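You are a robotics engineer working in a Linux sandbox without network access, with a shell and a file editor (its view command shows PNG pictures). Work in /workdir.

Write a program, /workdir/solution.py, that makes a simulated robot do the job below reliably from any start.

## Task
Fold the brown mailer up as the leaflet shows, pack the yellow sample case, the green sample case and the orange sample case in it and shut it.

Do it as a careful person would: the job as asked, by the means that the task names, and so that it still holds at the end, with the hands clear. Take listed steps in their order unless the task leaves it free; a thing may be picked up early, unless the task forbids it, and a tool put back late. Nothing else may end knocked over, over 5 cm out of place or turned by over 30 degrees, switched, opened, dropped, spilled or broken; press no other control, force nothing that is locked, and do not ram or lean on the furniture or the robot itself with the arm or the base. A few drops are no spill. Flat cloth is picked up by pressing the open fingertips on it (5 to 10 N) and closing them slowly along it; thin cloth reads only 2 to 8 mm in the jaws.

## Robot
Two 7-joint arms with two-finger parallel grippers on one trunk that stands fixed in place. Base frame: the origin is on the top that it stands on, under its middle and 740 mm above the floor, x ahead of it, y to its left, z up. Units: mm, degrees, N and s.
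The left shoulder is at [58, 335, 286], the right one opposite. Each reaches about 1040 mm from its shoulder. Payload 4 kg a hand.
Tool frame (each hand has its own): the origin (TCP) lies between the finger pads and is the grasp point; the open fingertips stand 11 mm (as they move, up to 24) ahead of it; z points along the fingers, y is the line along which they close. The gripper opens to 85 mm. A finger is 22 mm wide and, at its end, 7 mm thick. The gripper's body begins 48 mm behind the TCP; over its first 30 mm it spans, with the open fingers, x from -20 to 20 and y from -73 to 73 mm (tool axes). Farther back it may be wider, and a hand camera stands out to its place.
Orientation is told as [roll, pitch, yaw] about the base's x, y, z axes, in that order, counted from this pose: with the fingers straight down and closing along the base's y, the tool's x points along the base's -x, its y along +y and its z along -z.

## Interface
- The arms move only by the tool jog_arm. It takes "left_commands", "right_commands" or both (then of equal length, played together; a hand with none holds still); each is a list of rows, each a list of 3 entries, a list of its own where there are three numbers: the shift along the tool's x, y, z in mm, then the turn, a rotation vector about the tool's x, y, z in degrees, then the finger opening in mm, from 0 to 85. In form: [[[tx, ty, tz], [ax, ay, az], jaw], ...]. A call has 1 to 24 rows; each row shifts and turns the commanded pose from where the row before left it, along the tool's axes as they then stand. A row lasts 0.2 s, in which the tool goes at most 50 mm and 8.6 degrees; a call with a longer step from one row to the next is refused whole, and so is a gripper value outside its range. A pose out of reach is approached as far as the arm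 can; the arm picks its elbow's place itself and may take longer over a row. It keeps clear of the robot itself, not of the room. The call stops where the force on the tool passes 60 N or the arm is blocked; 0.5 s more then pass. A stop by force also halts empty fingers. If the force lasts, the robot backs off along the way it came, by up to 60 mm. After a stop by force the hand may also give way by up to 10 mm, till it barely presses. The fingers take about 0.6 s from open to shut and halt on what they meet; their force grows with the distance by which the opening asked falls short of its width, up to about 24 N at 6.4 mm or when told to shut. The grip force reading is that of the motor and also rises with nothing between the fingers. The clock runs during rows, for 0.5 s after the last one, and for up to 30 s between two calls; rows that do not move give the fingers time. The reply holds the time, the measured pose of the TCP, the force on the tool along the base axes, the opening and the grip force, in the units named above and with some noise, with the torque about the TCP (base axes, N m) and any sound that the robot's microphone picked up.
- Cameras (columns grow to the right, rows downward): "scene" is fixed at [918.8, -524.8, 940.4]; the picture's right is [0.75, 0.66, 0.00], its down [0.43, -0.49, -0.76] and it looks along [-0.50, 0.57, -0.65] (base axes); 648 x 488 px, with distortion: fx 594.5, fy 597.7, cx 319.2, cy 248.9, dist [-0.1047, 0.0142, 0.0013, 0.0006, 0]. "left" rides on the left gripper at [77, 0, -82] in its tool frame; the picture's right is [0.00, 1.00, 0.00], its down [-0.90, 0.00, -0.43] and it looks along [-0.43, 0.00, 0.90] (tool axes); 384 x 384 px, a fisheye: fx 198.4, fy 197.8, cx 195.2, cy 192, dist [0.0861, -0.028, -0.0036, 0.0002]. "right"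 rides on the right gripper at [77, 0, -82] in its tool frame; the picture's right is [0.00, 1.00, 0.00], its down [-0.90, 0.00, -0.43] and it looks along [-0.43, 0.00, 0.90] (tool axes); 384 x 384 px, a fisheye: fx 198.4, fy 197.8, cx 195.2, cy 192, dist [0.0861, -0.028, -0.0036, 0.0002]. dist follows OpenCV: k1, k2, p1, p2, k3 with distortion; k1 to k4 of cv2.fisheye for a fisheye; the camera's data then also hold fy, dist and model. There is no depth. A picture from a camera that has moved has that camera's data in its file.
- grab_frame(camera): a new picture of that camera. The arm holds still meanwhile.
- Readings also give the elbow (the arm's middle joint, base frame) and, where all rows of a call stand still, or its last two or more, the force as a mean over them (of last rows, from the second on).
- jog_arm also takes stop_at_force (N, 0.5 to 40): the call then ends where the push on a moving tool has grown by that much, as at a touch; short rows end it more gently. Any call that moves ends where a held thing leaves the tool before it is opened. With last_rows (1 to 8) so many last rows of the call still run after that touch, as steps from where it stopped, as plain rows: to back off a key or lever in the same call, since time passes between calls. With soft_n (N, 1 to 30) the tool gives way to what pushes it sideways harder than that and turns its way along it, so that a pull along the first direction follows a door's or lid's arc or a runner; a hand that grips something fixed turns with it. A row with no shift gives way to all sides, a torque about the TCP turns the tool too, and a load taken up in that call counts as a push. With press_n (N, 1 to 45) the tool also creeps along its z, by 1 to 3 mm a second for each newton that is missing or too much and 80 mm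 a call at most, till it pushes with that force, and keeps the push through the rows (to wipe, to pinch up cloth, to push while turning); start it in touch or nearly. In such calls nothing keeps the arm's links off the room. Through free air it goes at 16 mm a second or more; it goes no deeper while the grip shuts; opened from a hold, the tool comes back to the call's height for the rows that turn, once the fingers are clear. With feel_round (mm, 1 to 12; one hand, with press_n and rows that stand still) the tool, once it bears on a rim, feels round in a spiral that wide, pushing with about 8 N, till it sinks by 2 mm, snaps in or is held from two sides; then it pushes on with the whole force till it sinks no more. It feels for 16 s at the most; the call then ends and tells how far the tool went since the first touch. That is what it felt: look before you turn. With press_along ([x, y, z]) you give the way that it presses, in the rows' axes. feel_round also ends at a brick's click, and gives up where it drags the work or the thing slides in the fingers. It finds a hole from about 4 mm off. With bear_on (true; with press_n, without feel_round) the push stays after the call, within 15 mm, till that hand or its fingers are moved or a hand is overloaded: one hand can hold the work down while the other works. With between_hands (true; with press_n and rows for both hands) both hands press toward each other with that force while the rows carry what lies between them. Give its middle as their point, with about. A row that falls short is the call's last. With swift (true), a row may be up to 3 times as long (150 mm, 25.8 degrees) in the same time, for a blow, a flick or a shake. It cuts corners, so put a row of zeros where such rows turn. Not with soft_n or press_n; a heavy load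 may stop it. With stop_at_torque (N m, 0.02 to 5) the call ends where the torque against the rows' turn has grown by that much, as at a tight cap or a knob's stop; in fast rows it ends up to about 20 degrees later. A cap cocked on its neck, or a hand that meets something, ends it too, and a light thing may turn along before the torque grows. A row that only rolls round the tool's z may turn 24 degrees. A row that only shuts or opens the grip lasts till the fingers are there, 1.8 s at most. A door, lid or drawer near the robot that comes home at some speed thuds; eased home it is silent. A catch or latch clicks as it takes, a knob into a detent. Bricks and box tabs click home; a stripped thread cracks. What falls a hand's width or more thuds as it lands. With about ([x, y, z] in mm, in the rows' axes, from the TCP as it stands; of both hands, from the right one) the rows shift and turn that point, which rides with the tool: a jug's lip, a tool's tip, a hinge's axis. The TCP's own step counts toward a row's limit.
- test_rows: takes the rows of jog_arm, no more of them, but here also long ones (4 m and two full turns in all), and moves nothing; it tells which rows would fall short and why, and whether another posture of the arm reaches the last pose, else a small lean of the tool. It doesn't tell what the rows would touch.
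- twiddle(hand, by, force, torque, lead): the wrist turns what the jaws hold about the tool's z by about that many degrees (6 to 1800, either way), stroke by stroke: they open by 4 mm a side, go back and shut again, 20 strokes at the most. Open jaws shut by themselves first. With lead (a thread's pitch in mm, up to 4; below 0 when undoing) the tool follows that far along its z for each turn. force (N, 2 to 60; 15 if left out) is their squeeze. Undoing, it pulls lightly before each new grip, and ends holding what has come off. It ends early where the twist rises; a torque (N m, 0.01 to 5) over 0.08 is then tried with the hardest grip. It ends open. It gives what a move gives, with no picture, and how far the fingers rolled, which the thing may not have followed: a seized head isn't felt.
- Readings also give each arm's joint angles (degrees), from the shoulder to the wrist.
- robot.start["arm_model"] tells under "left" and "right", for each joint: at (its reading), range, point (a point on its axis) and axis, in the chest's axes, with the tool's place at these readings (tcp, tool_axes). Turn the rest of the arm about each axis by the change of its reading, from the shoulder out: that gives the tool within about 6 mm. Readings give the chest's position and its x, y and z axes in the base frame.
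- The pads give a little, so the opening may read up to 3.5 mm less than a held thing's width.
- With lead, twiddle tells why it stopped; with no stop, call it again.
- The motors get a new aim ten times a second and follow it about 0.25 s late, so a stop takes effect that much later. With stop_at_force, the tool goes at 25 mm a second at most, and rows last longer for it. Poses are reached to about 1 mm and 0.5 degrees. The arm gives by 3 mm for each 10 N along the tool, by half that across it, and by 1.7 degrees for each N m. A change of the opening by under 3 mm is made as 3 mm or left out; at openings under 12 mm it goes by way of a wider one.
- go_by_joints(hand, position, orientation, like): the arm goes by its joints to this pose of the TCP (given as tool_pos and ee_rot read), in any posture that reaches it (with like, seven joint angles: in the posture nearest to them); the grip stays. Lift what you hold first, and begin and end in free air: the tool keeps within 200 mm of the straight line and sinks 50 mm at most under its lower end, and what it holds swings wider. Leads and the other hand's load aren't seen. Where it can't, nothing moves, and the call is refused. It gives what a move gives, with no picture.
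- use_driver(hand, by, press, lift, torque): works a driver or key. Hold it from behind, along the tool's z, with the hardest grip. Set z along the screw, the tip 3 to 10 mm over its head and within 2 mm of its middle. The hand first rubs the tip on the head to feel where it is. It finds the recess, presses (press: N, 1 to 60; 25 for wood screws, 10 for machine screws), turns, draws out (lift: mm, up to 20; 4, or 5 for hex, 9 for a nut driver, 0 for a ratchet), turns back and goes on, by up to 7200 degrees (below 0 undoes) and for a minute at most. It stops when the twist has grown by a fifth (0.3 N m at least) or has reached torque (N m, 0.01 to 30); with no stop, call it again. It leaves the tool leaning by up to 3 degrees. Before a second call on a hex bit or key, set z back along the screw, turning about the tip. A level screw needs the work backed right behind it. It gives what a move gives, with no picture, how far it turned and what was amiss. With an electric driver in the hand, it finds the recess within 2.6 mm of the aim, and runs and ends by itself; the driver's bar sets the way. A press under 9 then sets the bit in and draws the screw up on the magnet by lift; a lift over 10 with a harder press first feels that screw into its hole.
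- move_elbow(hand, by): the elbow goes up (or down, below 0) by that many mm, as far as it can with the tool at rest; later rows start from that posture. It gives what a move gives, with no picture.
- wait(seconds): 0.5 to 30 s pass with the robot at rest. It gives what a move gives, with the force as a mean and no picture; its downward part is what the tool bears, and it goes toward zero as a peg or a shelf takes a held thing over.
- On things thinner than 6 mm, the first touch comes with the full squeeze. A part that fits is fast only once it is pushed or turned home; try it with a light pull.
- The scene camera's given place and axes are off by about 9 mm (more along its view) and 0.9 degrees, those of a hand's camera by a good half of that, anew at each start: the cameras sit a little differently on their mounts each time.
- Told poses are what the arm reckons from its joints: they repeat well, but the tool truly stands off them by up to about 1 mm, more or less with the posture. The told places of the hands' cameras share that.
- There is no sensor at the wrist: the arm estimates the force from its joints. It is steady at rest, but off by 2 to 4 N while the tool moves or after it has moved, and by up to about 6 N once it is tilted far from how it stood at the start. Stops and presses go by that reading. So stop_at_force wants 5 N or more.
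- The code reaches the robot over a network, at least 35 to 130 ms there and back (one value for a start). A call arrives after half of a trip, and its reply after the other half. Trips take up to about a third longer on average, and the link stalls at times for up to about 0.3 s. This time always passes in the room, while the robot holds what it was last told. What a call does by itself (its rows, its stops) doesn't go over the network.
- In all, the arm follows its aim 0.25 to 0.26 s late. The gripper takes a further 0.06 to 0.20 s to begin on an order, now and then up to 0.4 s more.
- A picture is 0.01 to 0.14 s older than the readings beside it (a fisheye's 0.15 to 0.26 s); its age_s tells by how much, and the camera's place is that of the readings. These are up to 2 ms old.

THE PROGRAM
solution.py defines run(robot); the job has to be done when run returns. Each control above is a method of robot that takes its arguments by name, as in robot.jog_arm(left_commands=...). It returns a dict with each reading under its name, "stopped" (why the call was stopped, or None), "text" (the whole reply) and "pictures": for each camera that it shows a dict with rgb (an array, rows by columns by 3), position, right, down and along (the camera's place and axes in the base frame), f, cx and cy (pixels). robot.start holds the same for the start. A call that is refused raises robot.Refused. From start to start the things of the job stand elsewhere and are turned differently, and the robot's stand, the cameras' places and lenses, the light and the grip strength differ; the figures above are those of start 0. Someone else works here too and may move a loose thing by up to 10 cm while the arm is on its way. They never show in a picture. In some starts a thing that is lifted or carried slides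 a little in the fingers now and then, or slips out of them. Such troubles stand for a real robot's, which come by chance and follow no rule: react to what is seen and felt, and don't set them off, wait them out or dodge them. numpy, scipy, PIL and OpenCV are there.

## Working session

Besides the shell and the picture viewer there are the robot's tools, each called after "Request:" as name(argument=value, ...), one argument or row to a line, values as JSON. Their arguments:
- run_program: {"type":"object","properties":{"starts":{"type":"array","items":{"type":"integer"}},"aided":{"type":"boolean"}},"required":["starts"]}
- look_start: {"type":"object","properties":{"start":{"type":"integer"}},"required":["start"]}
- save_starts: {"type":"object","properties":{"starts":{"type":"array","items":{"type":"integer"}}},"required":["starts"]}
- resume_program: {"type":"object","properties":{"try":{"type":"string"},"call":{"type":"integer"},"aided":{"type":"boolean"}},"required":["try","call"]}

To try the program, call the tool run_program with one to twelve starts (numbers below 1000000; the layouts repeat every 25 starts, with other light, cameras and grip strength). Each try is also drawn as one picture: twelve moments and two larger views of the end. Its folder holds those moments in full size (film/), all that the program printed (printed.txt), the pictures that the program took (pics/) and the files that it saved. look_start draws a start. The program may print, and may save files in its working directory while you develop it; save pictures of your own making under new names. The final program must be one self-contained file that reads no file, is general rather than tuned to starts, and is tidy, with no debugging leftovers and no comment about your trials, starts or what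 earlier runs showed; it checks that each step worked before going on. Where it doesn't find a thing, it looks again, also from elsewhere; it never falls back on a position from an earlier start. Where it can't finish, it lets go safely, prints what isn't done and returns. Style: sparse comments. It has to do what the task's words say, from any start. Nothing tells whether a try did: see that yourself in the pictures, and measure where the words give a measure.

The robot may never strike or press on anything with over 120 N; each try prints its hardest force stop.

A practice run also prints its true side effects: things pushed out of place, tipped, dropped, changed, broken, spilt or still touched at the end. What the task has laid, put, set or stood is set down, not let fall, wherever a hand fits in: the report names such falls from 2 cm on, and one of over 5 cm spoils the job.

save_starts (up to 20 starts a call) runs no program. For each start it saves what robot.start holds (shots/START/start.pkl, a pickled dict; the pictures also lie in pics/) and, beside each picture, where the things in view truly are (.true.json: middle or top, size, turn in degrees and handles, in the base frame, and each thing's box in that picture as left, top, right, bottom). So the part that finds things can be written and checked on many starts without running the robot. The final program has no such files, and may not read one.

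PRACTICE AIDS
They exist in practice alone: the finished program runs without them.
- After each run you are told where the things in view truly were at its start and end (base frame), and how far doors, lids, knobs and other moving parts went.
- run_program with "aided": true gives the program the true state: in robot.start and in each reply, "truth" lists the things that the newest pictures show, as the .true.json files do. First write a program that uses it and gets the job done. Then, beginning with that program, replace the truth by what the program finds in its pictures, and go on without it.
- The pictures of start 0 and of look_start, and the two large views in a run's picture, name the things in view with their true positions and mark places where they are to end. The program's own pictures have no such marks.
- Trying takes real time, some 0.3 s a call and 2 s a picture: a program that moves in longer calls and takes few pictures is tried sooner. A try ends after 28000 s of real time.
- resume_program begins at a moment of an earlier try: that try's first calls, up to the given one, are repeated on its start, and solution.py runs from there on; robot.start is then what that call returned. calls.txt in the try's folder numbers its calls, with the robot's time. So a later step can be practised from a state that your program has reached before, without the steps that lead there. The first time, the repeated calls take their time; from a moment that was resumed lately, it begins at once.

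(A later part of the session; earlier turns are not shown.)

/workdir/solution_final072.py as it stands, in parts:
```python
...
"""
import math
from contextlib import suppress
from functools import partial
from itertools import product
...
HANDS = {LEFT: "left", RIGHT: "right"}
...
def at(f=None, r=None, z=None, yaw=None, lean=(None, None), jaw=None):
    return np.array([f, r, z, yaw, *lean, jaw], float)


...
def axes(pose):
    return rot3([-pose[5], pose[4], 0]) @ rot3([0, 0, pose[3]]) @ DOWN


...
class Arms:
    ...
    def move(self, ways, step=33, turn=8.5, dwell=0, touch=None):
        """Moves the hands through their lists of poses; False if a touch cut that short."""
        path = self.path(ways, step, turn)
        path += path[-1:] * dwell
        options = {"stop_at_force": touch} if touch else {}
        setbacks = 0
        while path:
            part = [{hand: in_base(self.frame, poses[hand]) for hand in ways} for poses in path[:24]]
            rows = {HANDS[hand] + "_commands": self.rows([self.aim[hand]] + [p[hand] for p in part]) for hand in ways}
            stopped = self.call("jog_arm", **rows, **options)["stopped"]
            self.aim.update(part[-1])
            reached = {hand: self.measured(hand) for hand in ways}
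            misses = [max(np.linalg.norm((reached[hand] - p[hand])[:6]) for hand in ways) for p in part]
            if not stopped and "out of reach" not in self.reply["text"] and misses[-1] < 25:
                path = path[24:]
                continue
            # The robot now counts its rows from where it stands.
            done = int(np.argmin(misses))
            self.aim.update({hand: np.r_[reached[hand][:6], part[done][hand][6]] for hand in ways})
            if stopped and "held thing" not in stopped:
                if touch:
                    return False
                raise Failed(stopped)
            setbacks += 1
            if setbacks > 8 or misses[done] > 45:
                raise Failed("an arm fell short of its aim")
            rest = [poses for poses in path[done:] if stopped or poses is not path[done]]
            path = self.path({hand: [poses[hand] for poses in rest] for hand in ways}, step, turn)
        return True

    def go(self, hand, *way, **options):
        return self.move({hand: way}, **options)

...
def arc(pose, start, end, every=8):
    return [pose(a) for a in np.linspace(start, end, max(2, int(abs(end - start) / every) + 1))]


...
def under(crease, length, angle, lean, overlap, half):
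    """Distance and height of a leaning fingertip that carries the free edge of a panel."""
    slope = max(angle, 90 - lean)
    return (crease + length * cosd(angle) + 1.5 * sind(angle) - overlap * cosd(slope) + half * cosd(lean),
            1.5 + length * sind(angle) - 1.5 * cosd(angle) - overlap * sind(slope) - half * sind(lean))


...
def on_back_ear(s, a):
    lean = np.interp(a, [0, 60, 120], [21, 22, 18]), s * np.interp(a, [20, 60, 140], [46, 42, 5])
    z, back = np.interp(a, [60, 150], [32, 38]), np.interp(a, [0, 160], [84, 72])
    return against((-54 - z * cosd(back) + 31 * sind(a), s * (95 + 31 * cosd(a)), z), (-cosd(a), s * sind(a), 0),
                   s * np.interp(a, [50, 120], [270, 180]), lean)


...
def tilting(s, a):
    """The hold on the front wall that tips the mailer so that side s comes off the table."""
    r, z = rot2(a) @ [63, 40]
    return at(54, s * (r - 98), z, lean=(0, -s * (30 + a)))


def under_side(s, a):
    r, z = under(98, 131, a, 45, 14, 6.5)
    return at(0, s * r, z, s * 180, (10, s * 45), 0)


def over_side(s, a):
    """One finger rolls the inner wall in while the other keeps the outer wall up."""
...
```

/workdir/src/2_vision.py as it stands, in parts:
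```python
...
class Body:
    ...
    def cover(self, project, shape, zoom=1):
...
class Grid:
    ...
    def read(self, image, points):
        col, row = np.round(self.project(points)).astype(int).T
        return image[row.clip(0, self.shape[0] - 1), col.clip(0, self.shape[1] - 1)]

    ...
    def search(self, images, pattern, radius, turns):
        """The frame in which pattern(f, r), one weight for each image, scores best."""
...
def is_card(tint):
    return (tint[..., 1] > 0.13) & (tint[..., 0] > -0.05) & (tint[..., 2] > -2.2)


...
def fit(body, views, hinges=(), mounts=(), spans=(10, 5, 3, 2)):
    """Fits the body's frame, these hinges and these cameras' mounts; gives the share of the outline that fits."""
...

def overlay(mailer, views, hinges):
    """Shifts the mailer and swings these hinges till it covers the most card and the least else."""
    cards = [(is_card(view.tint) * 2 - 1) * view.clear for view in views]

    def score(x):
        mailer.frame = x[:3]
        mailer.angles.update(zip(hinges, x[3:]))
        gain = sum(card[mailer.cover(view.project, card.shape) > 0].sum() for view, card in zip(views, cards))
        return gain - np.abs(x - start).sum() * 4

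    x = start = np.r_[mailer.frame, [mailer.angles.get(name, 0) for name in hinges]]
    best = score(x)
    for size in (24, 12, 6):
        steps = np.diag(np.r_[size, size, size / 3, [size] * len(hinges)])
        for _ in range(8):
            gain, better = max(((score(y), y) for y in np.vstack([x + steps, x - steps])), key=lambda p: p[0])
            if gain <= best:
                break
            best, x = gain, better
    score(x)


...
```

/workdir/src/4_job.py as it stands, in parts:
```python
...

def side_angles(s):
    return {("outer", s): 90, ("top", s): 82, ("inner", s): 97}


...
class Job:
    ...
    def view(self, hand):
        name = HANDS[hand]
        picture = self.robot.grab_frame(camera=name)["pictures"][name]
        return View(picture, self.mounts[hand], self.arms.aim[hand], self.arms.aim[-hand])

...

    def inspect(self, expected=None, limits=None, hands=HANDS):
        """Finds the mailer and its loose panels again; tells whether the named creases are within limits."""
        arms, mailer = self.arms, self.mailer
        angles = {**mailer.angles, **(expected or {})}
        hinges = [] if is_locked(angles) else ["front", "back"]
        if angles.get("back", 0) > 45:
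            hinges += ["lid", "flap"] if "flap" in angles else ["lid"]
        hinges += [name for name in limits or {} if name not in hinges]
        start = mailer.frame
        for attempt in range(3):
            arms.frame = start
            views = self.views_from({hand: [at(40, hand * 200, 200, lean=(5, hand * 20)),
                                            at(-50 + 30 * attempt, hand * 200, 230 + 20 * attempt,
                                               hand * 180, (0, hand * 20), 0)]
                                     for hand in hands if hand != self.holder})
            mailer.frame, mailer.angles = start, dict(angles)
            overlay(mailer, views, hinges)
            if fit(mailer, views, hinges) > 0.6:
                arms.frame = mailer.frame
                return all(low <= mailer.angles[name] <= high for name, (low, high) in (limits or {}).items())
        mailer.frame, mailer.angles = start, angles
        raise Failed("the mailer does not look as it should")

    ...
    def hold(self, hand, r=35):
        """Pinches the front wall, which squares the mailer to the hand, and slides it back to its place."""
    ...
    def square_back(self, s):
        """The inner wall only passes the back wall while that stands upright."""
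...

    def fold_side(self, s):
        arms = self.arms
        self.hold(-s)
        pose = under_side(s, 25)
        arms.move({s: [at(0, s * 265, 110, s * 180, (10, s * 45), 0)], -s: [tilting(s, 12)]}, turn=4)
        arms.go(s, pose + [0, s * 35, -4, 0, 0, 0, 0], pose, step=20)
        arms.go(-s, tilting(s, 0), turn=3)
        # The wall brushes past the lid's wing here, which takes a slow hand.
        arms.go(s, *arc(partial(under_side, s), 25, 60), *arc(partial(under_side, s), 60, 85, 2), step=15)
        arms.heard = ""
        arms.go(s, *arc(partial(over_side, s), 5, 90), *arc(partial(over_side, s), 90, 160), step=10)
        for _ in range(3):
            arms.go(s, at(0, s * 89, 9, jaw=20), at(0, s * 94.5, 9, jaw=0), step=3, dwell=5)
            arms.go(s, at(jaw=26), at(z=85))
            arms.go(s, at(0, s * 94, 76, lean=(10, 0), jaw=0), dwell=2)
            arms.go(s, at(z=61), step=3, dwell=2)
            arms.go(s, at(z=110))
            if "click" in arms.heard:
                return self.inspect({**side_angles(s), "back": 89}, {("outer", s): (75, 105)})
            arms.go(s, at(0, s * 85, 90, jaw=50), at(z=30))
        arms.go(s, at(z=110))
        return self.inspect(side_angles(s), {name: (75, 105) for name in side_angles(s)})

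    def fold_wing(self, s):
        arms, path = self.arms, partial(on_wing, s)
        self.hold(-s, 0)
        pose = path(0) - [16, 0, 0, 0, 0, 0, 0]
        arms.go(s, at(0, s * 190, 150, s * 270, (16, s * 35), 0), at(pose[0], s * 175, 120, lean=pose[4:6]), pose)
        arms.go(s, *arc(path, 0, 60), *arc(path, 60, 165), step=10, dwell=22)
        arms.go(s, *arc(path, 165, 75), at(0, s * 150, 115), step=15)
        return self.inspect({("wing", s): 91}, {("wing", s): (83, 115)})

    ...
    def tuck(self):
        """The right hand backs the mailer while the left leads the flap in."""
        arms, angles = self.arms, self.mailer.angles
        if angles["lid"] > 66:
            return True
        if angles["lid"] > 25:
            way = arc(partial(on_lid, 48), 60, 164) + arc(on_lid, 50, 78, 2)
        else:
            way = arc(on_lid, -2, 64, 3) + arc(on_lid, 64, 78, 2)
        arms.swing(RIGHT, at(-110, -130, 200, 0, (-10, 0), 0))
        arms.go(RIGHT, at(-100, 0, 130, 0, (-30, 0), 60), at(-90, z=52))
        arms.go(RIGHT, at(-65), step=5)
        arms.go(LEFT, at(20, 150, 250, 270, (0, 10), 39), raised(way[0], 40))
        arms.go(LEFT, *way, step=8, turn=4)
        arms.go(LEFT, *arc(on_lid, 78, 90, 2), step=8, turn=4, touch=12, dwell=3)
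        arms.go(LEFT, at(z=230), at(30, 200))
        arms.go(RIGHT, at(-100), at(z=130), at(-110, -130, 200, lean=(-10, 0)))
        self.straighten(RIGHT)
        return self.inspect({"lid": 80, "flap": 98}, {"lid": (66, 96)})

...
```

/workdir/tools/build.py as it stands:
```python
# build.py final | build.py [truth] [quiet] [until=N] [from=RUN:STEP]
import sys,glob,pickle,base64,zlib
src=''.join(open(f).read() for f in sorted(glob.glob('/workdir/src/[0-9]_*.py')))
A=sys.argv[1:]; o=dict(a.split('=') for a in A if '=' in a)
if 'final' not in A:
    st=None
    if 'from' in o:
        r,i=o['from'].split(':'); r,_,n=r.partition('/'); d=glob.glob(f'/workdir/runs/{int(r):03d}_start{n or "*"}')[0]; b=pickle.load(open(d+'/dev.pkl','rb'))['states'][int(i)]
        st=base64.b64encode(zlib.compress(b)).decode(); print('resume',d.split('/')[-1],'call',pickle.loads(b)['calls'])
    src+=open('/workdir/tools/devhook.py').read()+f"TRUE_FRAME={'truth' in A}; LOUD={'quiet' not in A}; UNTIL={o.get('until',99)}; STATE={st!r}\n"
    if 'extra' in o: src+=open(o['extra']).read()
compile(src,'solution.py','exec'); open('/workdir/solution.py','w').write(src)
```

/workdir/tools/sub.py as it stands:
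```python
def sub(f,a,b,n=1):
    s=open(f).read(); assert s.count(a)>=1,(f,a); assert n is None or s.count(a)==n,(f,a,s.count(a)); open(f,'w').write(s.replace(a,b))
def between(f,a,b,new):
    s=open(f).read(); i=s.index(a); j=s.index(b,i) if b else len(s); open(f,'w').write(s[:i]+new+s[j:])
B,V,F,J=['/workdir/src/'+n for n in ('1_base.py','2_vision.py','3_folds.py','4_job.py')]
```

```bash
cd /workdir && cp -r src src_bak074 && cat > /tmp/e.py <<'E'
exec(open('/workdir/tools/sub.py').read())
sub(B,"import math\n","import math\nimport re\n")
sub(B,"""            done = int(np.argmin(misses))
""","""            row = re.search(r"in row (\\d+)", stopped or "")
            done = min(int(row[1]), len(part)) - 1 if row else int(np.argmin(misses))
""")
sub(B,"misses[done] > 45","min(misses) > 45")
sub(V,'''def overlay(mailer, views, hinges):
    """Shifts the mailer and swings these hinges till it covers the most card and the least else."""
    cards = [(is_card(view.tint) * 2 - 1) * view.clear for view in views]

    def score(x):
        mailer.frame = x[:3]
        mailer.angles.update(zip(hinges, x[3:]))
        gain = sum(card[mailer.cover(view.project, card.shape) > 0].sum() for view, card in zip(views, cards))
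        return gain - np.abs(x - start).sum() * 4

''','''def overlay(mailer, views, hinges, others=()):
    """Shifts the mailer and swings these hinges till it covers the most card and the least else."""
    cards = [(is_card(view.tint) * 2 - 1) * view.clear for view in views]

    def covered(angles):
        mailer.angles.update(angles)
        return sum(card[mailer.cover(view.project, card.shape) > 0].sum() for view, card in zip(views, cards))

    def score(x):
        mailer.frame = x[:3]
        return covered(zip(hinges, x[3:])) - np.abs(x - start).sum() * 4

    mailer.angles.update(max([dict(mailer.angles), *others], key=covered))
''')
sub(F,'''def under_side(s, a):
    r, z = under(98, 131, a, 45, 14, 6.5)''','''def under_side(s, a, length=131):
    r, z = under(98, length, a, 45, 14, 6.5)''')
sub(J,'''def side_angles(s):
    return {("outer", s): 90, ("top", s): 82, ("inner", s): 97}
''','''LOCKED, CURLED, FLAT = (90, 82, 97), (16, 50, 60), (0, 0, 0)


def side_angles(s, state):
    return dict(zip((("outer", s), ("top", s), ("inner", s)), state))
''')
sub(J,'''    def inspect(self, expected=None, limits=None, hands=HANDS):
        """Finds the mailer and its loose panels again; tells whether the named creases are within limits."""
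''','''    def inspect(self, expected=None, limits=None, hands=HANDS, others=()):
        """Finds the mailer again, as expected or in one of the other states; tells whether it is within limits."""
''')
sub(J,"            overlay(mailer, views, hinges)\n            if fit(mailer, views, hinges) > 0.6:","            overlay(mailer, views, hinges, others)\n            if fit(mailer, views, hinges) > 0.6:")
s=open(J).read(); a=s.index("    def fold_side(self, s):"); b=s.index("    def fold_wing(self, s):")
s=s[:a]+'''    def raise_side(self, s):
        """A wall that has sprung open again stays curled, and is then raised by its outer panel."""
        arms, curled = self.arms, self.mailer.angles.get(("top", s), 0) > 25
        if curled:
            self.square_back(s)
        self.hold(-s)
        pose = under_side(s, 35, 66) if curled else under_side(s, 25)
        arms.move({s: [at(0, s * 265, 110, s * 180, (10, s * 45), 0)], -s: [tilting(s, 12)]}, turn=4)
        arms.go(s, pose + [0, s * 35, -4, 0, 0, 0, 0], pose, step=20)
        arms.go(-s, tilting(s, 0), turn=3)
        if curled:
            arms.go(s, *arc(partial(under_side, s, length=66), 35, 88), step=10)
            arms.go(s, at(0, s * 112, 62, lean=(10, s * 55), jaw=30), step=4, dwell=2)
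            arms.go(s, over_side(s, 90), step=5, turn=4)
        else:
            # The wall brushes past the lid's wing here, which takes a slow hand.
            arms.go(s, *arc(partial(under_side, s), 25, 60), *arc(partial(under_side, s), 60, 85, 2), step=15)
            arms.go(s, *arc(partial(over_side, s), 5, 90), step=10)

    def fold_side(self, s):
        arms, locked = self.arms, side_angles(s, LOCKED)
        self.raise_side(s)
        arms.heard = ""
        arms.go(s, *arc(partial(over_side, s), 90, 160), step=10)
        for _ in range(3):
            arms.go(s, at(0, s * 89, 9, jaw=20), at(0, s * 94.5, 9, jaw=0), step=3, dwell=5)
            arms.go(s, at(jaw=26), at(z=85))
            arms.go(s, at(0, s * 94, 76, lean=(10, 0), jaw=0), dwell=2)
            arms.go(s, at(z=61), step=3, dwell=2)
            arms.go(s, at(z=110))
            if "click" in arms.heard:
                return self.inspect({**locked, "back": 89}, {("outer", s): (75, 105)})
            arms.go(s, at(0, s * 85, 90, jaw=50), at(z=30))
        arms.go(s, at(z=110))
        return self.inspect(locked, dict.fromkeys(locked, (75, 105)),
                            others=[side_angles(s, CURLED), side_angles(s, FLAT)])

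'''+s[b:]
open(J,'w').write(s)
E
python3 /tmp/e.py && cat tools/x_dim.py && python3 tools/build.py from=74/111:9 until=10 extra=tools/x_dim.py; grep -n -E '^ *15[3-7] ' runs/074_start111/calls.txt
```

```text
_View=View.__init__
_rng=np.random.default_rng(1)
def _init(self,picture,*a):
    if 'gained' not in picture:
        im=cv2.GaussianBlur(picture['rgb'].astype(np.float32),(0,0),0.8)*np.array((.66,.72,.8))+_rng.normal(0,2.5,picture['rgb'].shape)
        picture=dict(picture,gained=1,rgb=np.clip(im,0,255).astype(np.uint8))
    _View(self,picture,*a)
View.__init__=_init
resume 074_start111 call 155
153:153 395.0 s jog_arm
154:154 400.0 s jog_arm
155:155 400.2 s grab_frame
156:156 402.3 s jog_arm
157:157 404.4 s go_by_joints
```

Request:
resume_program(
  try="074_start111",
  call=155,
  aided=true,
)

```text
start 111: the program ran to its end; ended at 556 s after 73 calls; force stops 0; side effects: mailer front is still touched; picture: runs/075_start111/film.png
truly, at the start (base frame, mm): brown mailer middle [200.0, 147.0, 2.0], turned 121.0 degrees; yellow sample case middle [263.0, -202.0, 9.0], turned -118.0 degrees; brown mailer inside top [196.0, 145.0, 3.0], turned 121.0 degrees; green sample case middle [76.0, -169.0, 9.0], turned -139.0 degrees; orange sample case middle [252.0, 428.0, 9.0], turned 8.0 degrees; brown mailer left front ear middle [333.0, 89.0, 2.0], turned to -0.0 degrees (shut 90.0, open 0.0); brown mailer left inner wall middle [303.0, -23.0, 2.0], turned to 0.0 degrees (shut 90.0, open 0.0); brown mailer left wall top middle [285.0, 6.0, 2.0], turned to 0.0 degrees (shut 90.0, open 0.0); brown mailer left outer wall middle [267.0, 36.0, 2.0], turned to -0.0 degrees (shut 90.0, open 0.0); brown mailer left back ear middle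 [189.0, 2.0, 2.0], turned to 0.0 degrees (shut 90.0, open 0.0); brown mailer front wall middle [272.0, 191.0, 2.0], turned to 0.0 degrees (shut 90.0, open 0.0); brown mailer back wall middle [126.0, 102.0, 2.0], turned to -0.0 degrees (shut 90.0, open 0.0); brown mailer left lid wing middle [112.0, -35.0, 2.0], turned to 0.0 degrees (shut 90.0, open 0.0); brown mailer right front ear middle [210.0, 292.0, 2.0], turned to -0.0 degrees (shut 90.0, open 0.0); brown mailer lid middle [55.0, 59.0, 2.0], turned to -0.0 degrees (shut 90.0, open 0.0); brown mailer right outer wall middle [132.0, 258.0, 2.0], turned to -0.0 degrees (shut 90.0, open 0.0)
truly, at the end (base frame, mm): brown mailer middle [326.0, 89.0, 3.0], turned 91.0 degrees; yellow sample case middle [263.0, -202.0, 9.0], turned -118.0 degrees; brown mailer inside top [322.0, 89.0, 5.0], turned 91.0 degrees; green sample case middle [76.0, -169.0, 9.0], turned -139.0 degrees; orange sample case middle [252.0, 428.0, 9.0], turned 8.0 degrees; brown mailer front wall middle [380.0, 90.0, 34.0], turned to 90.1 degrees (shut 90.0, open 0.0); brown mailer left wall top middle [328.0, -7.0, 65.0], turned to 83.1 degrees (shut 90.0, open 0.0); brown mailer left inner wall middle [328.0, -3.0, 34.0], turned to 96.2 degrees (shut 90.0, open 0.0); brown mailer left outer wall middle [328.0, -10.0, 33.0], turned to 89.6 degrees (shut 90.0, open 0.0); brown mailer back wall middle [272.0, 88.0, 35.0], turned to 89.3 degrees (shut 90.0, open 0.0); brown mailer lid middle [270.0, 86.0, 118.0], turned to -0.8 degrees (shut 90.0, open 0.0); brown mailer left lid wing middle [272.0, -24.0, 117.0], turned to -0.1 degrees (shut 90.0, open 0.0); brown mailer right inner wall middle [325.0, 180.0, 38.0], turned to 98.7 degrees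 (shut 90.0, open 0.0); brown mailer right wall top middle [325.0, 183.0, 68.0], turned to 80.5 degrees (shut 90.0, open 0.0); brown mailer right outer wall middle [324.0, 187.0, 36.0], turned to 89.6 degrees (shut 90.0, open 0.0); brown mailer right back ear middle [294.0, 183.0, 35.0], turned to 89.5 degrees (shut 90.0, open 0.0)
truly, parts that move: brown mailer left front ear turns from 90 (shut) to 0 (open) degrees: -0 at the start, -13.7 to 159.3 on the way, 89.5 at the end; brown mailer left inner wall turns from 90 (shut) to 0 (open) degrees: 0 at the start, 0 to 109 on the way, 96.2 at the end; brown mailer left wall top turns from 90 (shut) to 0 (open) degrees: 0 at the start, -0.4 to 98 on the way, 83.1 at the end; brown mailer left outer wall turns from 90 (shut) to 0 (open) degrees: -0 at the start, -0 to 90.4 on the way, 89.6 at the end; brown mailer left back ear turns from 90 (shut) to 0 (open) degrees: 0 at the start, -71.8 to 158 on the way, 89.5 at the end; brown mailer front wall turns from 90 (shut) to 0 (open) degrees: 0 at the start, 0 to 141.6 on the way, 90.1 at the end; brown mailer back wall turns from 90 (shut) to 0 (open) degrees: -0 at the start, -0 to 160.4 on the way, 89.3 at the end; brown mailer left lid wing turns from 90 (shut) to 0 (open) degrees: 0 at the start, -0.1 to 1.5 on the way, -0.1 at the end
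  fit v0 q=0.83 err 2.1 1.0 -0.3 t0 L=3/0 o-=85/90
9 lock the right side wall: None 432s cpu 1 | 330 88 0 t0 B=91 F=90 be+=86 fe+=86 fe-=90 i-=96 t-=83 w+=60
  fit v1 q=0.73 err 2.1 1.7 -0.5 t0 L=3/0
  call 187 stopped in row 4 (left hand): the held thing left the tool; the commanded pose is now the measured one 
  call 188 stopped in row 10 (left hand): the held thing left the tool; the commanded pose is now the measured one 
  call 189 stopped in row 8 (left hand): the held thing left the tool; the commanded pose is now the measured one 
  call 190 stopped in row 11 (left hand): the held thing left the tool; the commanded pose is now the measured one 
  call 191 stopped in row 8 (left hand): the held thing left the tool; the commanded pose is now the measured one 
  call 192 stopped in row 8 (left hand): the held thing left the tool; the commanded pose is now the measured one 
  call 193 stopped in row 8 (left hand): the held thing left the tool; the commanded pose is now the measured one 
  call 194 stopped in row 8 (left hand): the held thing left the tool; the commanded pose is now the measured one 
  call 195 stopped in row 8 (left hand): the held thing left the tool; the commanded pose is now the measured one 
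  ! lock the left side wall call 195: Failed('an arm fell short of its aim')
  fit v3 q=0.59 err 1.8 1.5 -0.5 t0 L=4/4
  fit v5 q=0.68 err 1.3 2.5 -0.1 t0 L=4/4
  call 224 stopped in row 5 (left hand): the held thing left the tool; the commanded pose is now the measured one 
  fit v7 q=0.58 err 1.3 -0.7 -0.5 t1 L=-2/-1 o+=86/90
  fit v8 q=0.69 err 1.0 -1.1 -0.2 t1 L=-1/-1 o+=92/90
10 lock the left side wall: None 556s cpu 4 | 326 89 1 t1 B=89 F=90 be-=90 fe+=90 fe-=90 i+=99 i-=96 o-=90 t-=83
```

```bash
cd /workdir && sed -n '/== 10/,$p' runs/075_start111/log.txt | grep -v -E "^  File|^    " | cut -c1-170 | head -40;  sed -n '/== 10/,$p' runs/075_start111/log.txt | tail -32 | cut -c1-170
```

```text
== 10 lock the left side wall from call 170
171 434s r(276 -119 302) F(1 0 0) g0  | 330 88 0 t0 B=91 F=90 be+=86 fe+=86 fe-=90 i-=96 t-=83 w+=60
172 436s r(347 -130 304) F(0 0 1) g0  | 330 89 -1 t0 B=91 F=90 be+=86 fe+=86 fe-=90 i-=96 t-=83 w+=60
173 437s l(385 135 59) F(2 -2 0) g36  | 330 88 0 t0 B=91 F=90 be+=86 fe+=86 fe-=90 i-=96 t-=83 w+=60
174 439s l(407 135 150) F(1 -0 1) g36  | 330 88 0 t0 B=91 F=90 be+=86 fe+=86 fe-=90 i-=96 t-=83 w+=60
175 443s l(283 298 252) F(2 1 0) g0 r(281 -119 253) F(2 -2 0) g0  | 330 88 0 t0 be+=86 be-=90 i-=96 o-=90 t-=83 w+=60
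  fit v1 q=0.73 err 2.1 1.7 -0.5 t0 L=3/0
178 449s r(386 42 59) F(-0 0 4) g44  | 330 88 0 t0 B=91 F=90 be+=86 be-=90 fe+=86 fe-=90 i-=96 o-=90 t-=83
179 451s r(386 42 62) F(2 -0 2) g3  | 332 88 0 t0 B=91 F=90 be+=86 be-=90 fe+=86 fe-=90 i-=96 o-=90 t-=83
180 452s r(386 42 62) F(2 -0 2) g3  | 332 88 0 t0 B=91 F=90 be+=86 be-=90 fe+=86 fe-=90 i-=96 o-=90 t-=83
181 454s l(337 371 126) F(2 -1 2) g0 r(385 28 70) F(1 -4 4) g3  | 332 86 0 t12 B=91 F=90 be-=90 fe-=90 i-=96 o-=90 t-=83
182 456s l(338 319 57) F(3 -0 0) g0  | 332 86 0 t12 B=91 F=90 be-=90 fe-=90 i-=96 o-=90 t-=83
183 457s r(386 42 61) F(-0 -2 2) g3  | 332 88 0 t0 B=91 F=90 be-=90 fe-=90 i+=8 i-=96 o+=19 o-=90 t+=9 t-=83
184 462s l(336 221 130) F(2 3 -0) g0  | 332 88 0 t0 F=90 be-=90 fe+=89 fe-=90 i+=6 i-=96 o+=78 o-=90 t+=7 t-=83 w+=67
185 465s l(336 177 84) F(1 1 5) g58  | 331 87 0 t0 F=90 be+=90 fe+=90 fe-=90 i+=17 i-=96 o+=90 o-=90 t+=35 t-=83 w+=164
186 468s l(342 172 51) F(8 -5 43) g46  | 331 88 0 t0 F=90 be+=89 fe+=89 fe-=90 i+=16 i-=96 o+=89 o-=90 t+=95 t-=83 w+=96
  call 187 stopped in row 4 (left hand): the held thing left the tool; the commanded pose is now the measured one 
187 470s l(346 177 54) F(2 1 10) g42  | 331 88 0 t0 F=90 be+=89 fe+=89 fe-=90 i+=10 i-=96 o+=88 o-=90 t+=96 t-=83 w+=88
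  call 188 stopped in row 10 (left hand): the held thing left the tool; the commanded pose is now the measured one 
188 472s l(350 179 52) F(0 0 14) g40  | 329 89 0 t0 F=90 be+=89 fe+=89 fe-=90 i+=10 i-=96 o+=88 o-=90 t+=98 t-=83 w+=87
  call 189 stopped in row 8 (left hand): the held thing left the tool; the commanded pose is now the measured one 
189 475s l(348 180 51) F(-0 1 10) g40  | 329 89 1 t1 F=90 be+=89 fe+=89 fe-=90 i+=11 i-=96 o+=88 o-=90 t+=98 t-=83 w+=86
  call 190 stopped in row 11 (left hand): the held thing left the tool; the commanded pose is now the measured one 
190 478s l(348 180 52) F(2 2 9) g39  | 328 89 1 t1 F=90 be+=90 fe+=89 fe-=90 i+=11 i-=96 o+=88 o-=90 t+=98 t-=83 w+=86
  call 191 stopped in row 8 (left hand): the held thing left the tool; the commanded pose is now the measured one 
191 481s l(347 181 51) F(2 0 11) g38  | 328 89 1 t1 F=90 be+=89 fe+=89 fe-=90 i+=12 i-=96 o+=88 o-=90 t+=98 t-=83 w+=85
  call 192 stopped in row 8 (left hand): the held thing left the tool; the commanded pose is now the measured one 
192 484s l(346 182 52) F(2 -0 10) g38  | 327 89 1 t1 F=90 be+=89 fe+=89 fe-=90 i+=12 i-=96 o+=88 o-=90 t+=98 t-=83 w+=84
  call 193 stopped in row 8 (left hand): the held thing left the tool; the commanded pose is now the measured one 
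193 487s l(346 182 52) F(1 -0 12) g38  | 327 89 1 t1 F=90 be+=89 fe+=89 fe-=90 i+=11 i-=96 o+=88 o-=90 t+=98 t-=83 w+=84
  call 194 stopped in row 8 (left hand): the held thing left the tool; the commanded pose is now the measured one 
194 490s l(346 182 52) F(2 -0 11) g37  | 326 89 1 t1 F=90 be+=89 fe+=89 fe-=90 i+=12 i-=96 o+=88 o-=90 t+=98 t-=83 w+=83
  call 195 stopped in row 8 (left hand): the held thing left the tool; the commanded pose is now the measured one 
195 493s l(346 182 52) F(2 1 11) g37  | 326 89 1 t1 F=90 be+=90 fe+=89 fe-=90 i+=11 i-=96 o+=88 o-=90 t+=98 t-=83 w+=83
Traceback (most recent call last):
<run_path>.Failed: an arm fell short of its aim

196 494s l(348 182 51) F(3 0 16) g58  | 326 89 1 t1 F=90 be+=90 fe+=90 fe-=90 i+=10 i-=96 o+=90 o-=90 t+=99 t-=83 w+=83
197 496s l(347 182 297) F(2 0 1) g52  | 326 90 1 t1 B=89 F=90 L=4 be-=90 fe+=89 fe-=90 i+=9 i-=96 o-=90 t-=83
198 498s r(382 46 64) F(-0 -2 2) g17  | 326 90 1 t0 B=89 F=90 L=4 be-=90 fe+=89 fe-=90 i+=9 i-=96 o-=90 t-=83
197 496s l(347 182 297) F(2 0 1) g52  | 326 90 1 t1 B=89 F=90 L=4 be-=90 fe+=89 fe-=90 i+=9 i-=96 o-=90 t-=83
198 498s r(382 46 64) F(-0 -2 2) g17  | 326 90 1 t0 B=89 F=90 L=4 be-=90 fe+=89 fe-=90 i+=9 i-=96 o-=90 t-=83
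199 500s r(382 42 308) F(1 -2 3) g17  | 326 90 1 t0 F=90 L=4 be+=89 fe+=89 i+=9 o+=87 t+=78 t-=83 w+=84
200 502s l(346 182 300) F(1 -0 1) g0  | 326 90 1 t0 F=90 L=4 be+=89 fe+=89 i+=9 o+=87 t+=78 t-=83 w+=84
201 505s l(347 310 304) F(2 1 -1) g0  | 326 90 1 t0 F=90 L=4 fe-=90 i+=9 i-=96 o-=90 t+=78 t-=83 w+=84
202 506s r(382 43 308) F(3 -1 3) g0  | 326 90 1 t0 F=90 L=4 fe-=90 i+=9 i-=96 o-=90 t+=78 t-=83 w+=84
203 512s r(346 -130 304) F(1 -1 2) g0  | 326 90 1 t0 L=4 fe+=89 i+=9 i-=96 o+=87 o-=90 t+=78 t-=83 w+=84
204 514s l(284 298 252) F(2 1 0) g0 r(280 -118 253) F(2 -1 2) g0  | 326 90 1 t0 L=4 be+=89 be-=90 i+=9 o+=87 o-=90 t+=78 t-=83 w+=84
  fit v3 q=0.59 err 1.8 1.5 -0.5 t0 L=4/4
207 517s l(314 298 272) F(0 1 -0) g0 r(310 -119 273) F(2 -1 2) g0  | 326 90 1 t0 L=4 be-=90 i+=9 i-=96 o+=87 o-=90 t+=78 t-=83 w+=84
  fit v5 q=0.68 err 1.3 2.5 -0.1 t0 L=4/4
210 522s r(382 46 59) F(-0 -2 0) g44  | 326 90 1 t0 B=89 F=90 L=4 be-=90 fe+=89 fe-=90 i+=9 i-=96 o-=90 t-=83
211 524s r(382 46 61) F(2 -1 1) g3  | 326 89 1 t0 B=89 F=90 L=4 be-=90 fe+=89 fe-=90 i+=9 i-=96 o-=90 t-=83
212 525s r(382 46 61) F(1 -0 1) g3  | 327 89 1 t0 B=89 F=90 L=4 be-=90 fe+=89 fe-=90 i+=9 i-=96 o-=90 t-=83
213 527s l(327 374 126) F(2 1 1) g0 r(381 32 71) F(1 -2 5) g3  | 326 87 1 t12 B=89 F=90 L=4 be-=90 fe+=89 fe-=90 i+=9 i-=96 o-=90 t-=83
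214 529s l(327 322 58) F(3 0 -1) g0  | 326 87 1 t12 B=89 F=90 L=4 be-=90 fe-=90 i+=9 i-=96 o+=87 o-=90 t-=83
215 530s r(382 46 63) F(0 -2 3) g3  | 327 89 1 t1 B=89 F=90 L=4 be-=90 fe-=90 i+=9 i-=96 o+=87 o-=90 t+=78 t-=83
216 536s l(328 223 130) F(2 -2 -0) g0  | 327 89 1 t0 F=90 be-=90 fe+=89 fe-=90 i+=9 i-=96 o+=86 o-=90 t+=79 t-=83 w+=84
217 539s l(330 181 84) F(4 -1 0) g50  | 327 89 1 t0 F=90 be+=89 fe+=89 fe-=90 i+=10 i-=96 o+=86 o-=90 t+=84 t-=83 w+=114
218 541s l(339 175 49) F(14 -4 34) g30  | 326 89 1 t1 F=89 be+=89 fe+=89 fe-=90 i+=62 i-=96 o+=89 o-=90 t+=92 t-=83 w+=103
219 544s l(338 185 48) F(12 -3 32) g10  | 325 90 2 t0 F=89 be+=90 fe+=90 fe-=90 i+=109 i-=96 o+=90 o-=90 t+=71 t-=83 w+=82
220 545s l(330 187 108) F(1 1 0) g26  | 327 89 1 t0 F=90 be+=90 fe+=90 fe-=90 i+=100 i-=96 o+=90 o-=90 t+=79 t-=83 w+=80
221 547s l(331 186 101) F(2 -4 5) g4 click, click | 327 90 1 t0 F=90 be+=90 fe+=90 fe-=90 i+=99 i-=96 o+=90 o-=90 t+=80 t-=83 w+=80
222 549s l(334 184 93) F(6 -4 22) g4  | 327 90 1 t0 F=90 be+=90 fe+=90 fe-=90 i+=99 i-=96 o+=90 o-=90 t+=80 t-=83 w+=81
223 550s l(329 187 134) F(-0 -4 -7) g4  | 324 95 0 t7 F=91 be+=90 fe+=90 fe-=90 i+=99 i-=96 o+=90 o-=90 t+=80 t-=83 w+=73
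  call 224 stopped in row 5 (left hand): the held thing left the tool; the commanded pose is now the measured one 
224 551s l(357 278 204) F(1 -1 0) g0  | 326 89 1 t1 B=89 F=90 be-=90 fe+=90 fe-=90 i-=96 o-=90 t-=83 w+=43
225 553s l(274 300 252) F(2 -2 -1) g0  | 326 89 1 t1 B=89 F=90 be-=90 fe+=90 fe-=90 i+=99 i-=96 o-=90 t-=83
  fit v7 q=0.58 err 1.3 -0.7 -0.5 t1 L=-2/-1 o+=86/90
227 556s l(304 300 272) F(1 -0 0) g0  | 326 89 1 t1 B=89 F=90 be-=90 fe+=90 fe-=90 i+=99 i-=96 o-=90 t-=83
  fit v8 q=0.69 err 1.0 -1.1 -0.2 t1 L=-1/-1 o+=92/90
10 lock the left side wall: None 556s cpu 4 | 326 89 1 t1 B=89 F=90 be-=90 fe+=90 fe-=90 i+=99 i-=96 o-=90 t-=83
```

```bash
cd /workdir && cat > /tmp/g.py <<'E'
import sys,glob,pickle
exec(''.join(open(f).read() for f in sorted(glob.glob('/workdir/src/[0-9]_*.py'))))
wing=np.array([(-121, 87), (-132, 109), (-147, 128), (-163, 142), (-199, 142), (-217, 87)],np.float32)
def dense(pose):
    gap, wide = pose[6] / 2, 63 + pose[6] * 0.15
    boxes = [(-11, 11, s * gap, s * (gap + 12), 0, 38) for s in (1, -1)]
    boxes += [(-17, 17, s * max(gap - 12, 0), s * min(gap + 40, wide), 40, 70) for s in (1, -1)]
    boxes += [(-22, 22, -wide, wide, 70, 100), (-57, 45, -42, 42, 110, 150),(45, 100, -22, 22, 108, 142), (-42, 42, -42, 42, 150, 380)]
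    tool=axes(pose) * [1, 1, -1]; parts=[]
    for box in boxes:
        spans = [np.linspace(a, b, 2 + int(abs(b - a) / 3)) for a, b in zip(box[::2], box[1::2])]
        parts.append(np.stack(np.meshgrid(*spans), -1).reshape(-1, 3) @ tool.T + pose[:3])
    return parts
for a in range(0,170,10):
    p=on_back_ear(1,a); out=[]
    for i,P in enumerate(dense(p)):
        rad=np.hypot(P[:,0]+54,P[:,2]); ang=np.degrees(np.arctan2(P[:,2],-(P[:,0]+54)))
        ins=np.array([cv2.pointPolygonTest(wing,(float(-54-r),float(y)),False)>0 for r,y in zip(rad,P[:,1])])
        if ins.any(): out.append(f'{i}:{ang[ins].min():.0f}-{ang[ins].max():.0f}')
    print(a,np.round(p),out)
E
python3 /tmp/g.py
```

```text
0 [-81. 126.  32. 270.  21.  46.   0.] []
10 [-74. 129.  32. 270.  21.  46.   0.] []
20 [-66. 131.  32. 270.  21.  46.   0.] []
30 [-57. 130.  32. 270.  22.  45.   0.] []
40 [-49. 127.  32. 270.  22.  44.   0.] []
50 [-44. 125.  32. 270.  22.  43.   0.] []
60 [-39. 121.  32. 257.  22.  42.   0.] ['2:132-135', '4:128-142']
70 [-35. 117.  33. 244.  21.  37.   0.] ['2:119-139', '4:113-146']
80 [-32. 112.  33. 231.  21.  33.   0.] ['2:111-143', '4:107-143']
90 [-31. 107.  34. 219.  20.  28.   0.] ['0:115-118', '2:108-139', '3:106-114', '4:103-139']
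100 [-30. 101.  35. 206.  19.  24.   0.] ['0:112-130', '2:107-135', '3:105-127', '4:101-133', '5:102-118']
110 [-30.  95.  35. 193.  19.  19.   0.] ['0:110-129', '1:110-125', '2:105-130', '3:104-129', '4:101-128', '5:98-121']
120 [-31.  90.  36. 180.  18.  14.   0.] ['0:108-127', '1:108-126', '2:104-127', '3:104-129', '4:102-127', '5:91-125']
130 [-32.  85.  37. 180.  18.  10.   0.] ['0:107-126', '1:107-126', '2:103-126', '3:103-127', '4:102-126', '5:91-128', '6:128-130']
140 [-34.  80.  37. 180.  18.   5.   0.] ['1:105-123', '3:101-125', '4:100-124', '5:90-127', '6:127-130']
150 [-38.  75.  38. 180.  18.   5.   0.] ['1:102-120', '3:99-123', '4:99-122', '5:88-126', '6:126-132']
160 [-43.  70.  38. 180.  18.   5.   0.] ['3:95-120', '4:96-120', '5:87-125', '6:124-133']
```

```bash
cd /workdir && cat > tools/x_curl.py <<'E'
_fs=Job.fold_side; _done=set()
def fold_side(self,s):
    if s in _done: return _fs(self,s)
    _done.add(s); go=self.arms.go; st={'n':0}
    def go2(h,*w,**k):
        if k.get('dwell')==5 and not st['n']:
            st['n']=1; return go(h,at(0,s*85,100,jaw=40))
        if len(w)==9 and k.get('step')==10 and not st['n'] and np.allclose(w[-1],over_side(s,160)): w=w[:CUT]
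        return go(h,*w,**k)
    self.arms.go=go2
    try: return _fs(self,s)
    finally: self.arms.go=go
Job.fold_side=fold_side; CUT=8
E
python3 tools/build.py from=74/133:9 until=10 extra=tools/x_curl.py
```

```text
resume 074_start133 call 136
```

Request:
resume_program(
  try="074_start133",
  call=136,
  aided=true,
)

```text
start 133: the program ran to its end; ended at 719 s after 190 calls; force stops 0; side effects: none; picture: runs/076_start133/film.png
truly, at the start (base frame, mm): brown mailer middle [276.0, 107.0, 2.0], turned 94.0 degrees; yellow sample case middle [275.0, -212.0, 9.0], turned -83.0 degrees; brown mailer inside top [272.0, 106.0, 3.0], turned 94.0 degrees; green sample case middle [-5.0, -197.0, 9.0], turned -110.0 degrees; orange sample case middle [265.0, 447.0, 9.0], turned -80.0 degrees; brown mailer left front ear middle [367.0, -7.0, 2.0], turned to -0.0 degrees (shut 90.0, open 0.0); brown mailer left wall top middle [286.0, -58.0, 2.0], turned to 0.0 degrees (shut 90.0, open 0.0); brown mailer left outer wall middle [284.0, -23.0, 2.0], turned to -0.0 degrees (shut 90.0, open 0.0); brown mailer left inner wall middle [288.0, -92.0, 2.0], turned to 0.0 degrees (shut 90.0, open 0.0); brown mailer front wall middle [361.0, 112.0, 2.0], turned to 0.0 degrees (shut 90.0, open 0.0); brown mailer right front ear middle [352.0, 230.0, 2.0], turned to -0.0 degrees (shut 90.0, open 0.0); brown mailer left back ear middle [199.0, -17.0, 2.0], turned to 0.0 degrees (shut 90.0, open 0.0); brown mailer right inner wall middle [264.0, 305.0, 2.0], turned to 0.0 degrees (shut 90.0, open 0.0); brown mailer right wall top middle [266.0, 271.0, 2.0], turned to 0.0 degrees (shut 90.0, open 0.0); brown mailer right outer wall middle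 [268.0, 236.0, 2.0], turned to -0.0 degrees (shut 90.0, open 0.0); brown mailer back wall middle [190.0, 101.0, 2.0], turned to -0.0 degrees (shut 90.0, open 0.0)
truly, at the end (base frame, mm): brown mailer middle [327.0, 89.0, 2.0], turned 90.0 degrees; yellow sample case middle [275.0, -212.0, 9.0], turned -83.0 degrees; brown mailer inside top [323.0, 89.0, 3.0], turned 90.0 degrees; green sample case middle [-5.0, -197.0, 9.0], turned -110.0 degrees; orange sample case middle [265.0, 447.0, 9.0], turned -80.0 degrees; brown mailer tuck flap middle [267.0, 89.0, 197.0], turned to -0.0 degrees (shut 90.0, open 0.0); brown mailer right lid wing middle [269.0, 200.0, 117.0], turned to 0.0 degrees (shut 90.0, open 0.0); brown mailer left lid wing middle [270.0, -21.0, 117.0], turned to 0.3 degrees (shut 90.0, open 0.0); brown mailer lid middle [269.0, 89.0, 117.0], turned to 0.2 degrees (shut 90.0, open 0.0); brown mailer left wall top middle [327.0, -6.0, 65.0], turned to 81.3 degrees (shut 90.0, open 0.0); brown mailer right inner wall middle [326.0, 250.0, 52.0], turned to 30.8 degrees (shut 90.0, open 0.0); brown mailer front wall middle [380.0, 90.0, 33.0], turned to 90.4 degrees (shut 90.0, open 0.0); brown mailer left inner wall middle [327.0, -2.0, 35.0], turned to 98.0 degrees (shut 90.0, open 0.0); brown mailer left outer wall middle [327.0, -9.0, 33.0], turned to 89.6 degrees (shut 90.0, open 0.0); brown mailer right wall top middle [326.0, 251.0, 19.0], turned to 50.8 degrees (shut 90.0, open 0.0); brown mailer right back ear middle [295.0, 184.0, 32.0], turned to 90.3 degrees (shut 90.0, open 0.0)
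truly, parts that move: brown mailer left front ear turns from 90 (shut) to 0 (open) degrees: -0 at the start, -14.8 to 157.3 on the way, 89.5 at the end; brown mailer left wall top turns from 90 (shut) to 0 (open) degrees: 0 at the start, -0.4 to 99.1 on the way, 81.3 at the end; brown mailer left outer wall turns from 90 (shut) to 0 (open) degrees: -0 at the start, -0.8 to 90.4 on the way, 89.6 at the end; brown mailer left inner wall turns from 90 (shut) to 0 (open) degrees: 0 at the start, 0 to 109.2 on the way, 98 at the end; brown mailer front wall turns from 90 (shut) to 0 (open) degrees: 0 at the start, 0 to 142 on the way, 90.4 at the end; brown mailer right front ear turns from 90 (shut) to 0 (open) degrees: -0 at the start, -14.8 to 157.5 on the way, 90.4 at the end; brown mailer left back ear turns from 90 (shut) to 0 (open) degrees: 0 at the start, -62.2 to 155.9 on the way, 89.5 at the end; brown mailer right inner wall turns from 90 (shut) to 0 (open) degrees: 0 at the start, 0 to 53.9 on the way, 30.8 at the end
  call 149 stopped in row 2 (right hand): the held thing left the tool; the commanded pose is now the measured one 
  fit v0 q=0.78 err -1.4 -1.1 0.5 t1 L=-10/0 o-=35/15 t-=68/49 i-=77/22
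  ! lock the right side wall call 166 False {'B': 93, 'F': 89, 'be+': 92, 'be-': 92, 'L': -10, 'fe+': 92, 'fe-': 92, 'o-': 35, 't-': 68, 'i-': 77} 328 90 2 t1 B=86 F=90 be+=94 be-=90 fe+=91 fe-=90
  fit v1 q=0.81 err 0.8 0.6 0.4 t0 F=83/82 B=87/86 L=-1/0
  fit v3 q=0.89 err 0.3 -0.2 0.8 t0 F=90/90 B=92/91 L=-1/0
  fit v4 q=0.98 err 1.2 1.1 0.9 t0 L=-1/0 o-=85/90
9 lock the right side wall: None 482s cpu 4 | 328 89 2 t0 B=88 F=90 be+=94 fe+=91 fe-=90 i-=98 t-=81
  fit v5 q=0.89 err 0.9 1.4 0.7 t0 L=-1/0
  call 220 stopped in row 2 (left hand): the held thing left the tool; the commanded pose is now the measured one 
  fit v7 q=0.87 err -0.2 -1.7 -0.7 t0 L=0/0 o+=16/13 t+=20/51 i+=60/31
  ! lock the left side wall call 237 False {'B': 89, 'F': 90, 'be+': 92, 'be-': 92, 'L': 0, 'fe+': 92, 'fe-': 92, 'o-': 85, 't-': 82, 'i-': 97, 'o+': 16, 't+': 20, 'i+': 60} 329 89 3 t0 B=88 F=90 be+=90 be-=90 fe+=90 fe-=90 i-=98 o-=90 t-=81
  fit v8 q=0.89 err 0.5 -0.2 -0.0 t0 L=-1/0
  fit v10 q=0.86 err -0.6 -1.3 -0.3 t0 L=-0/0 o+=17/12 t+=16/51 i+=62/31
  ! lock the left side wall call 278 False {'B': 89, 'F': 90, 'be+': 92, 'be-': 92, 'L': 0, 'fe+': 92, 'fe-': 92, 'o-': 85, 't-': 82, 'i-': 97, 'o+': 17, 't+': 16, 'i+': 62} 331 89 3 t0 B=88 F=90 be-=90 fe+=90 fe-=90 i-=98 o-=90 t-=81
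  fit v11 q=0.89 err 1.2 -0.4 0.3 t0 L=-1/0
  fit v13 q=0.93 err -1.2 -1.7 -0.2 t0 L=-0/0
  fit v14 q=0.91 err 0.3 0.1 -0.3 t0 L=-1/0 o+=15/13 t+=23/51 i+=57/31
  ! lock the left side wall call 322 False {'B': 89, 'F': 90, 'be+': 92, 'be-': 92, 'L': -1, 'fe+': 92, 'fe-': 92, 'o-': 85, 't-': 82, 'i-': 97, 'o+': 15, 't+': 23, 'i+': 57} 327 89 0 t0 B=88 F=90 be-=90 fe+=90 fe-=90 i-=98 o-=90 t-=81
10 lock the left side wall: it did not come out right 719s cpu 7 | 327 89 0 t0 F=90 be-=90 fe-=90 i+=31 i-=98 o-=90 t-=81
GAVE UP 10 lock the left side wall it did not come out right
```

```bash
cd /workdir && cat > /tmp/e.py <<'E'
exec(open('/workdir/tools/sub.py').read())
sub(J,'''        arms, curled = self.arms, self.mailer.angles.get(("top", s), 0) > 25
''','''        arms, angles = self.arms, self.mailer.angles
        curled = angles.get(("top", s), 0) + angles.get(("inner", s), 0) > 40
''')
sub(J,"(16, 50, 60)","(14, 50, 45)")
E
python3 /tmp/e.py; sed -n '/== 9/,/== 10/p' runs/076_start133/log.txt | grep -v -E "^  File|^    " | sed -E 's/ (be|fe)[+-]=[-0-9]+//g' | cut -c1-150 | tail -32; sed -i 's/CUT=8/CUT=9/' tools/x_curl.py; python3 tools/build.py from=76:10 until=10 extra=tools/x_curl.py
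```

```text
169 414s r(285 -121 252) F(-1 -0 0) g14  | 327 90 2 t0 F=82 i-=22 o-=15 t-=49
170 416s r(285 -126 304) F(-0 -1 -1) g14  | 327 90 2 t0 B=86 F=82 i-=22 t-=49
171 417s l(380 147 305) F(-1 0 0) g0  | 327 90 2 t0 B=86 F=82 i-=22 t-=49
172 423s l(346 310 304) F(-2 -0 1) g0  | 327 90 2 t0 i-=22 t-=49
173 424s r(285 -126 304) F(-0 -1 0) g0  | 327 90 2 t0 i-=22 t-=49
174 426s r(348 -130 304) F(0 -1 -2) g0  | 327 90 2 t0 i-=22 t-=49
175 428s l(268 294 252) F(0 -0 1) g0 r(285 -121 252) F(2 -1 -1) g0  | 327 90 2 t0 i-=22 t-=49
  fit v1 q=0.81 err 0.8 0.6 0.4 t0 F=83/82 B=87/86 L=-1/0
178 434s l(394 140 57) F(-1 0 1) g44  | 327 90 2 t0 B=86 F=82
179 435s l(395 140 59) F(-1 1 0) g3  | 326 94 -1 t0 B=86 F=76
180 437s l(380 140 61) F(1 -0 1) g3  | 328 90 3 t0 B=85 F=90
181 442s r(180 -25 126) F(1 -3 -0) g0  | 328 90 2 t0 B=85 F=90
182 447s r(266 -23 155) F(-1 -1 0) g0  | 328 90 2 t0 B=91 F=90 i-=22
183 450s r(208 -134 140) F(1 1 -0) g0  | 328 90 2 t0 B=91 F=90 i-=22
184 455s r(286 -119 253) F(2 0 -0) g0  | 328 90 2 t0 B=91 F=90
  fit v3 q=0.89 err 0.3 -0.2 0.8 t0 F=90/90 B=92/91 L=-1/0
186 458s l(379 153 70) F(1 -1 1) g3 r(346 -192 127) F(-1 1 -1) g0  | 328 92 2 t11 B=90 F=90 i-=22 o+=11 t-=49
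187 460s r(340 -74 41) F(0 0 -1) g0  | 328 92 2 t11 B=90 F=90 i-=22 o+=11 o-=15 t-=49
188 462s l(380 140 61) F(0 1 2) g3  | 329 90 2 t0 B=89 F=90 i-=22 o-=40 t-=49
189 464s r(338 -32 67) F(0 -2 0) g0  | 328 90 2 t0 B=89 F=90 i-=22 o-=88 t-=49
190 465s r(338 -41 76) F(0 -1 -1) g30  | 328 89 2 t0 B=89 F=90 i-=22 o-=75 t-=51
191 468s r(336 2 84) F(1 -2 0) g52  | 328 89 2 t0 F=90 i-=29 o-=81 t-=70
192 471s r(337 5 35) F(-0 -1 3) g30  | 328 89 2 t0 B=88 F=90 i-=59 o-=90 t-=99
193 474s r(338 -5 37) F(-1 -3 7) g9  | 328 90 3 t0 B=88 F=90 i-=109 o-=90 t-=71
194 476s r(337 -4 109) F(1 -3 -1) g26  | 328 89 3 t0 F=90 i-=101 o-=90 t-=78
195 477s r(338 -4 101) F(2 -2 -0) g0  | 328 89 3 t0 F=90 i-=101 o-=90 t-=78
196 479s r(337 -2 91) F(-1 -3 14) g0 click, click | 328 89 3 t0 F=90 i-=98 o-=90 t-=81
197 480s r(337 -5 134) F(0 -1 -0) g0  | 328 90 2 t0 F=90 i-=98 o-=90 t-=81
198 482s r(288 -120 253) F(2 1 -1) g0  | 328 89 2 t0 B=88 F=90 i-=98 t-=81
  fit v4 q=0.98 err 1.2 1.1 0.9 t0 L=-1/0 o-=85/90
9 lock the right side wall: None 482s cpu 4 | 328 89 2 t0 B=88 F=90 i-=98 t-=81
== 10 lock the left side wall from call 199
resume 076_start133 call 199
```

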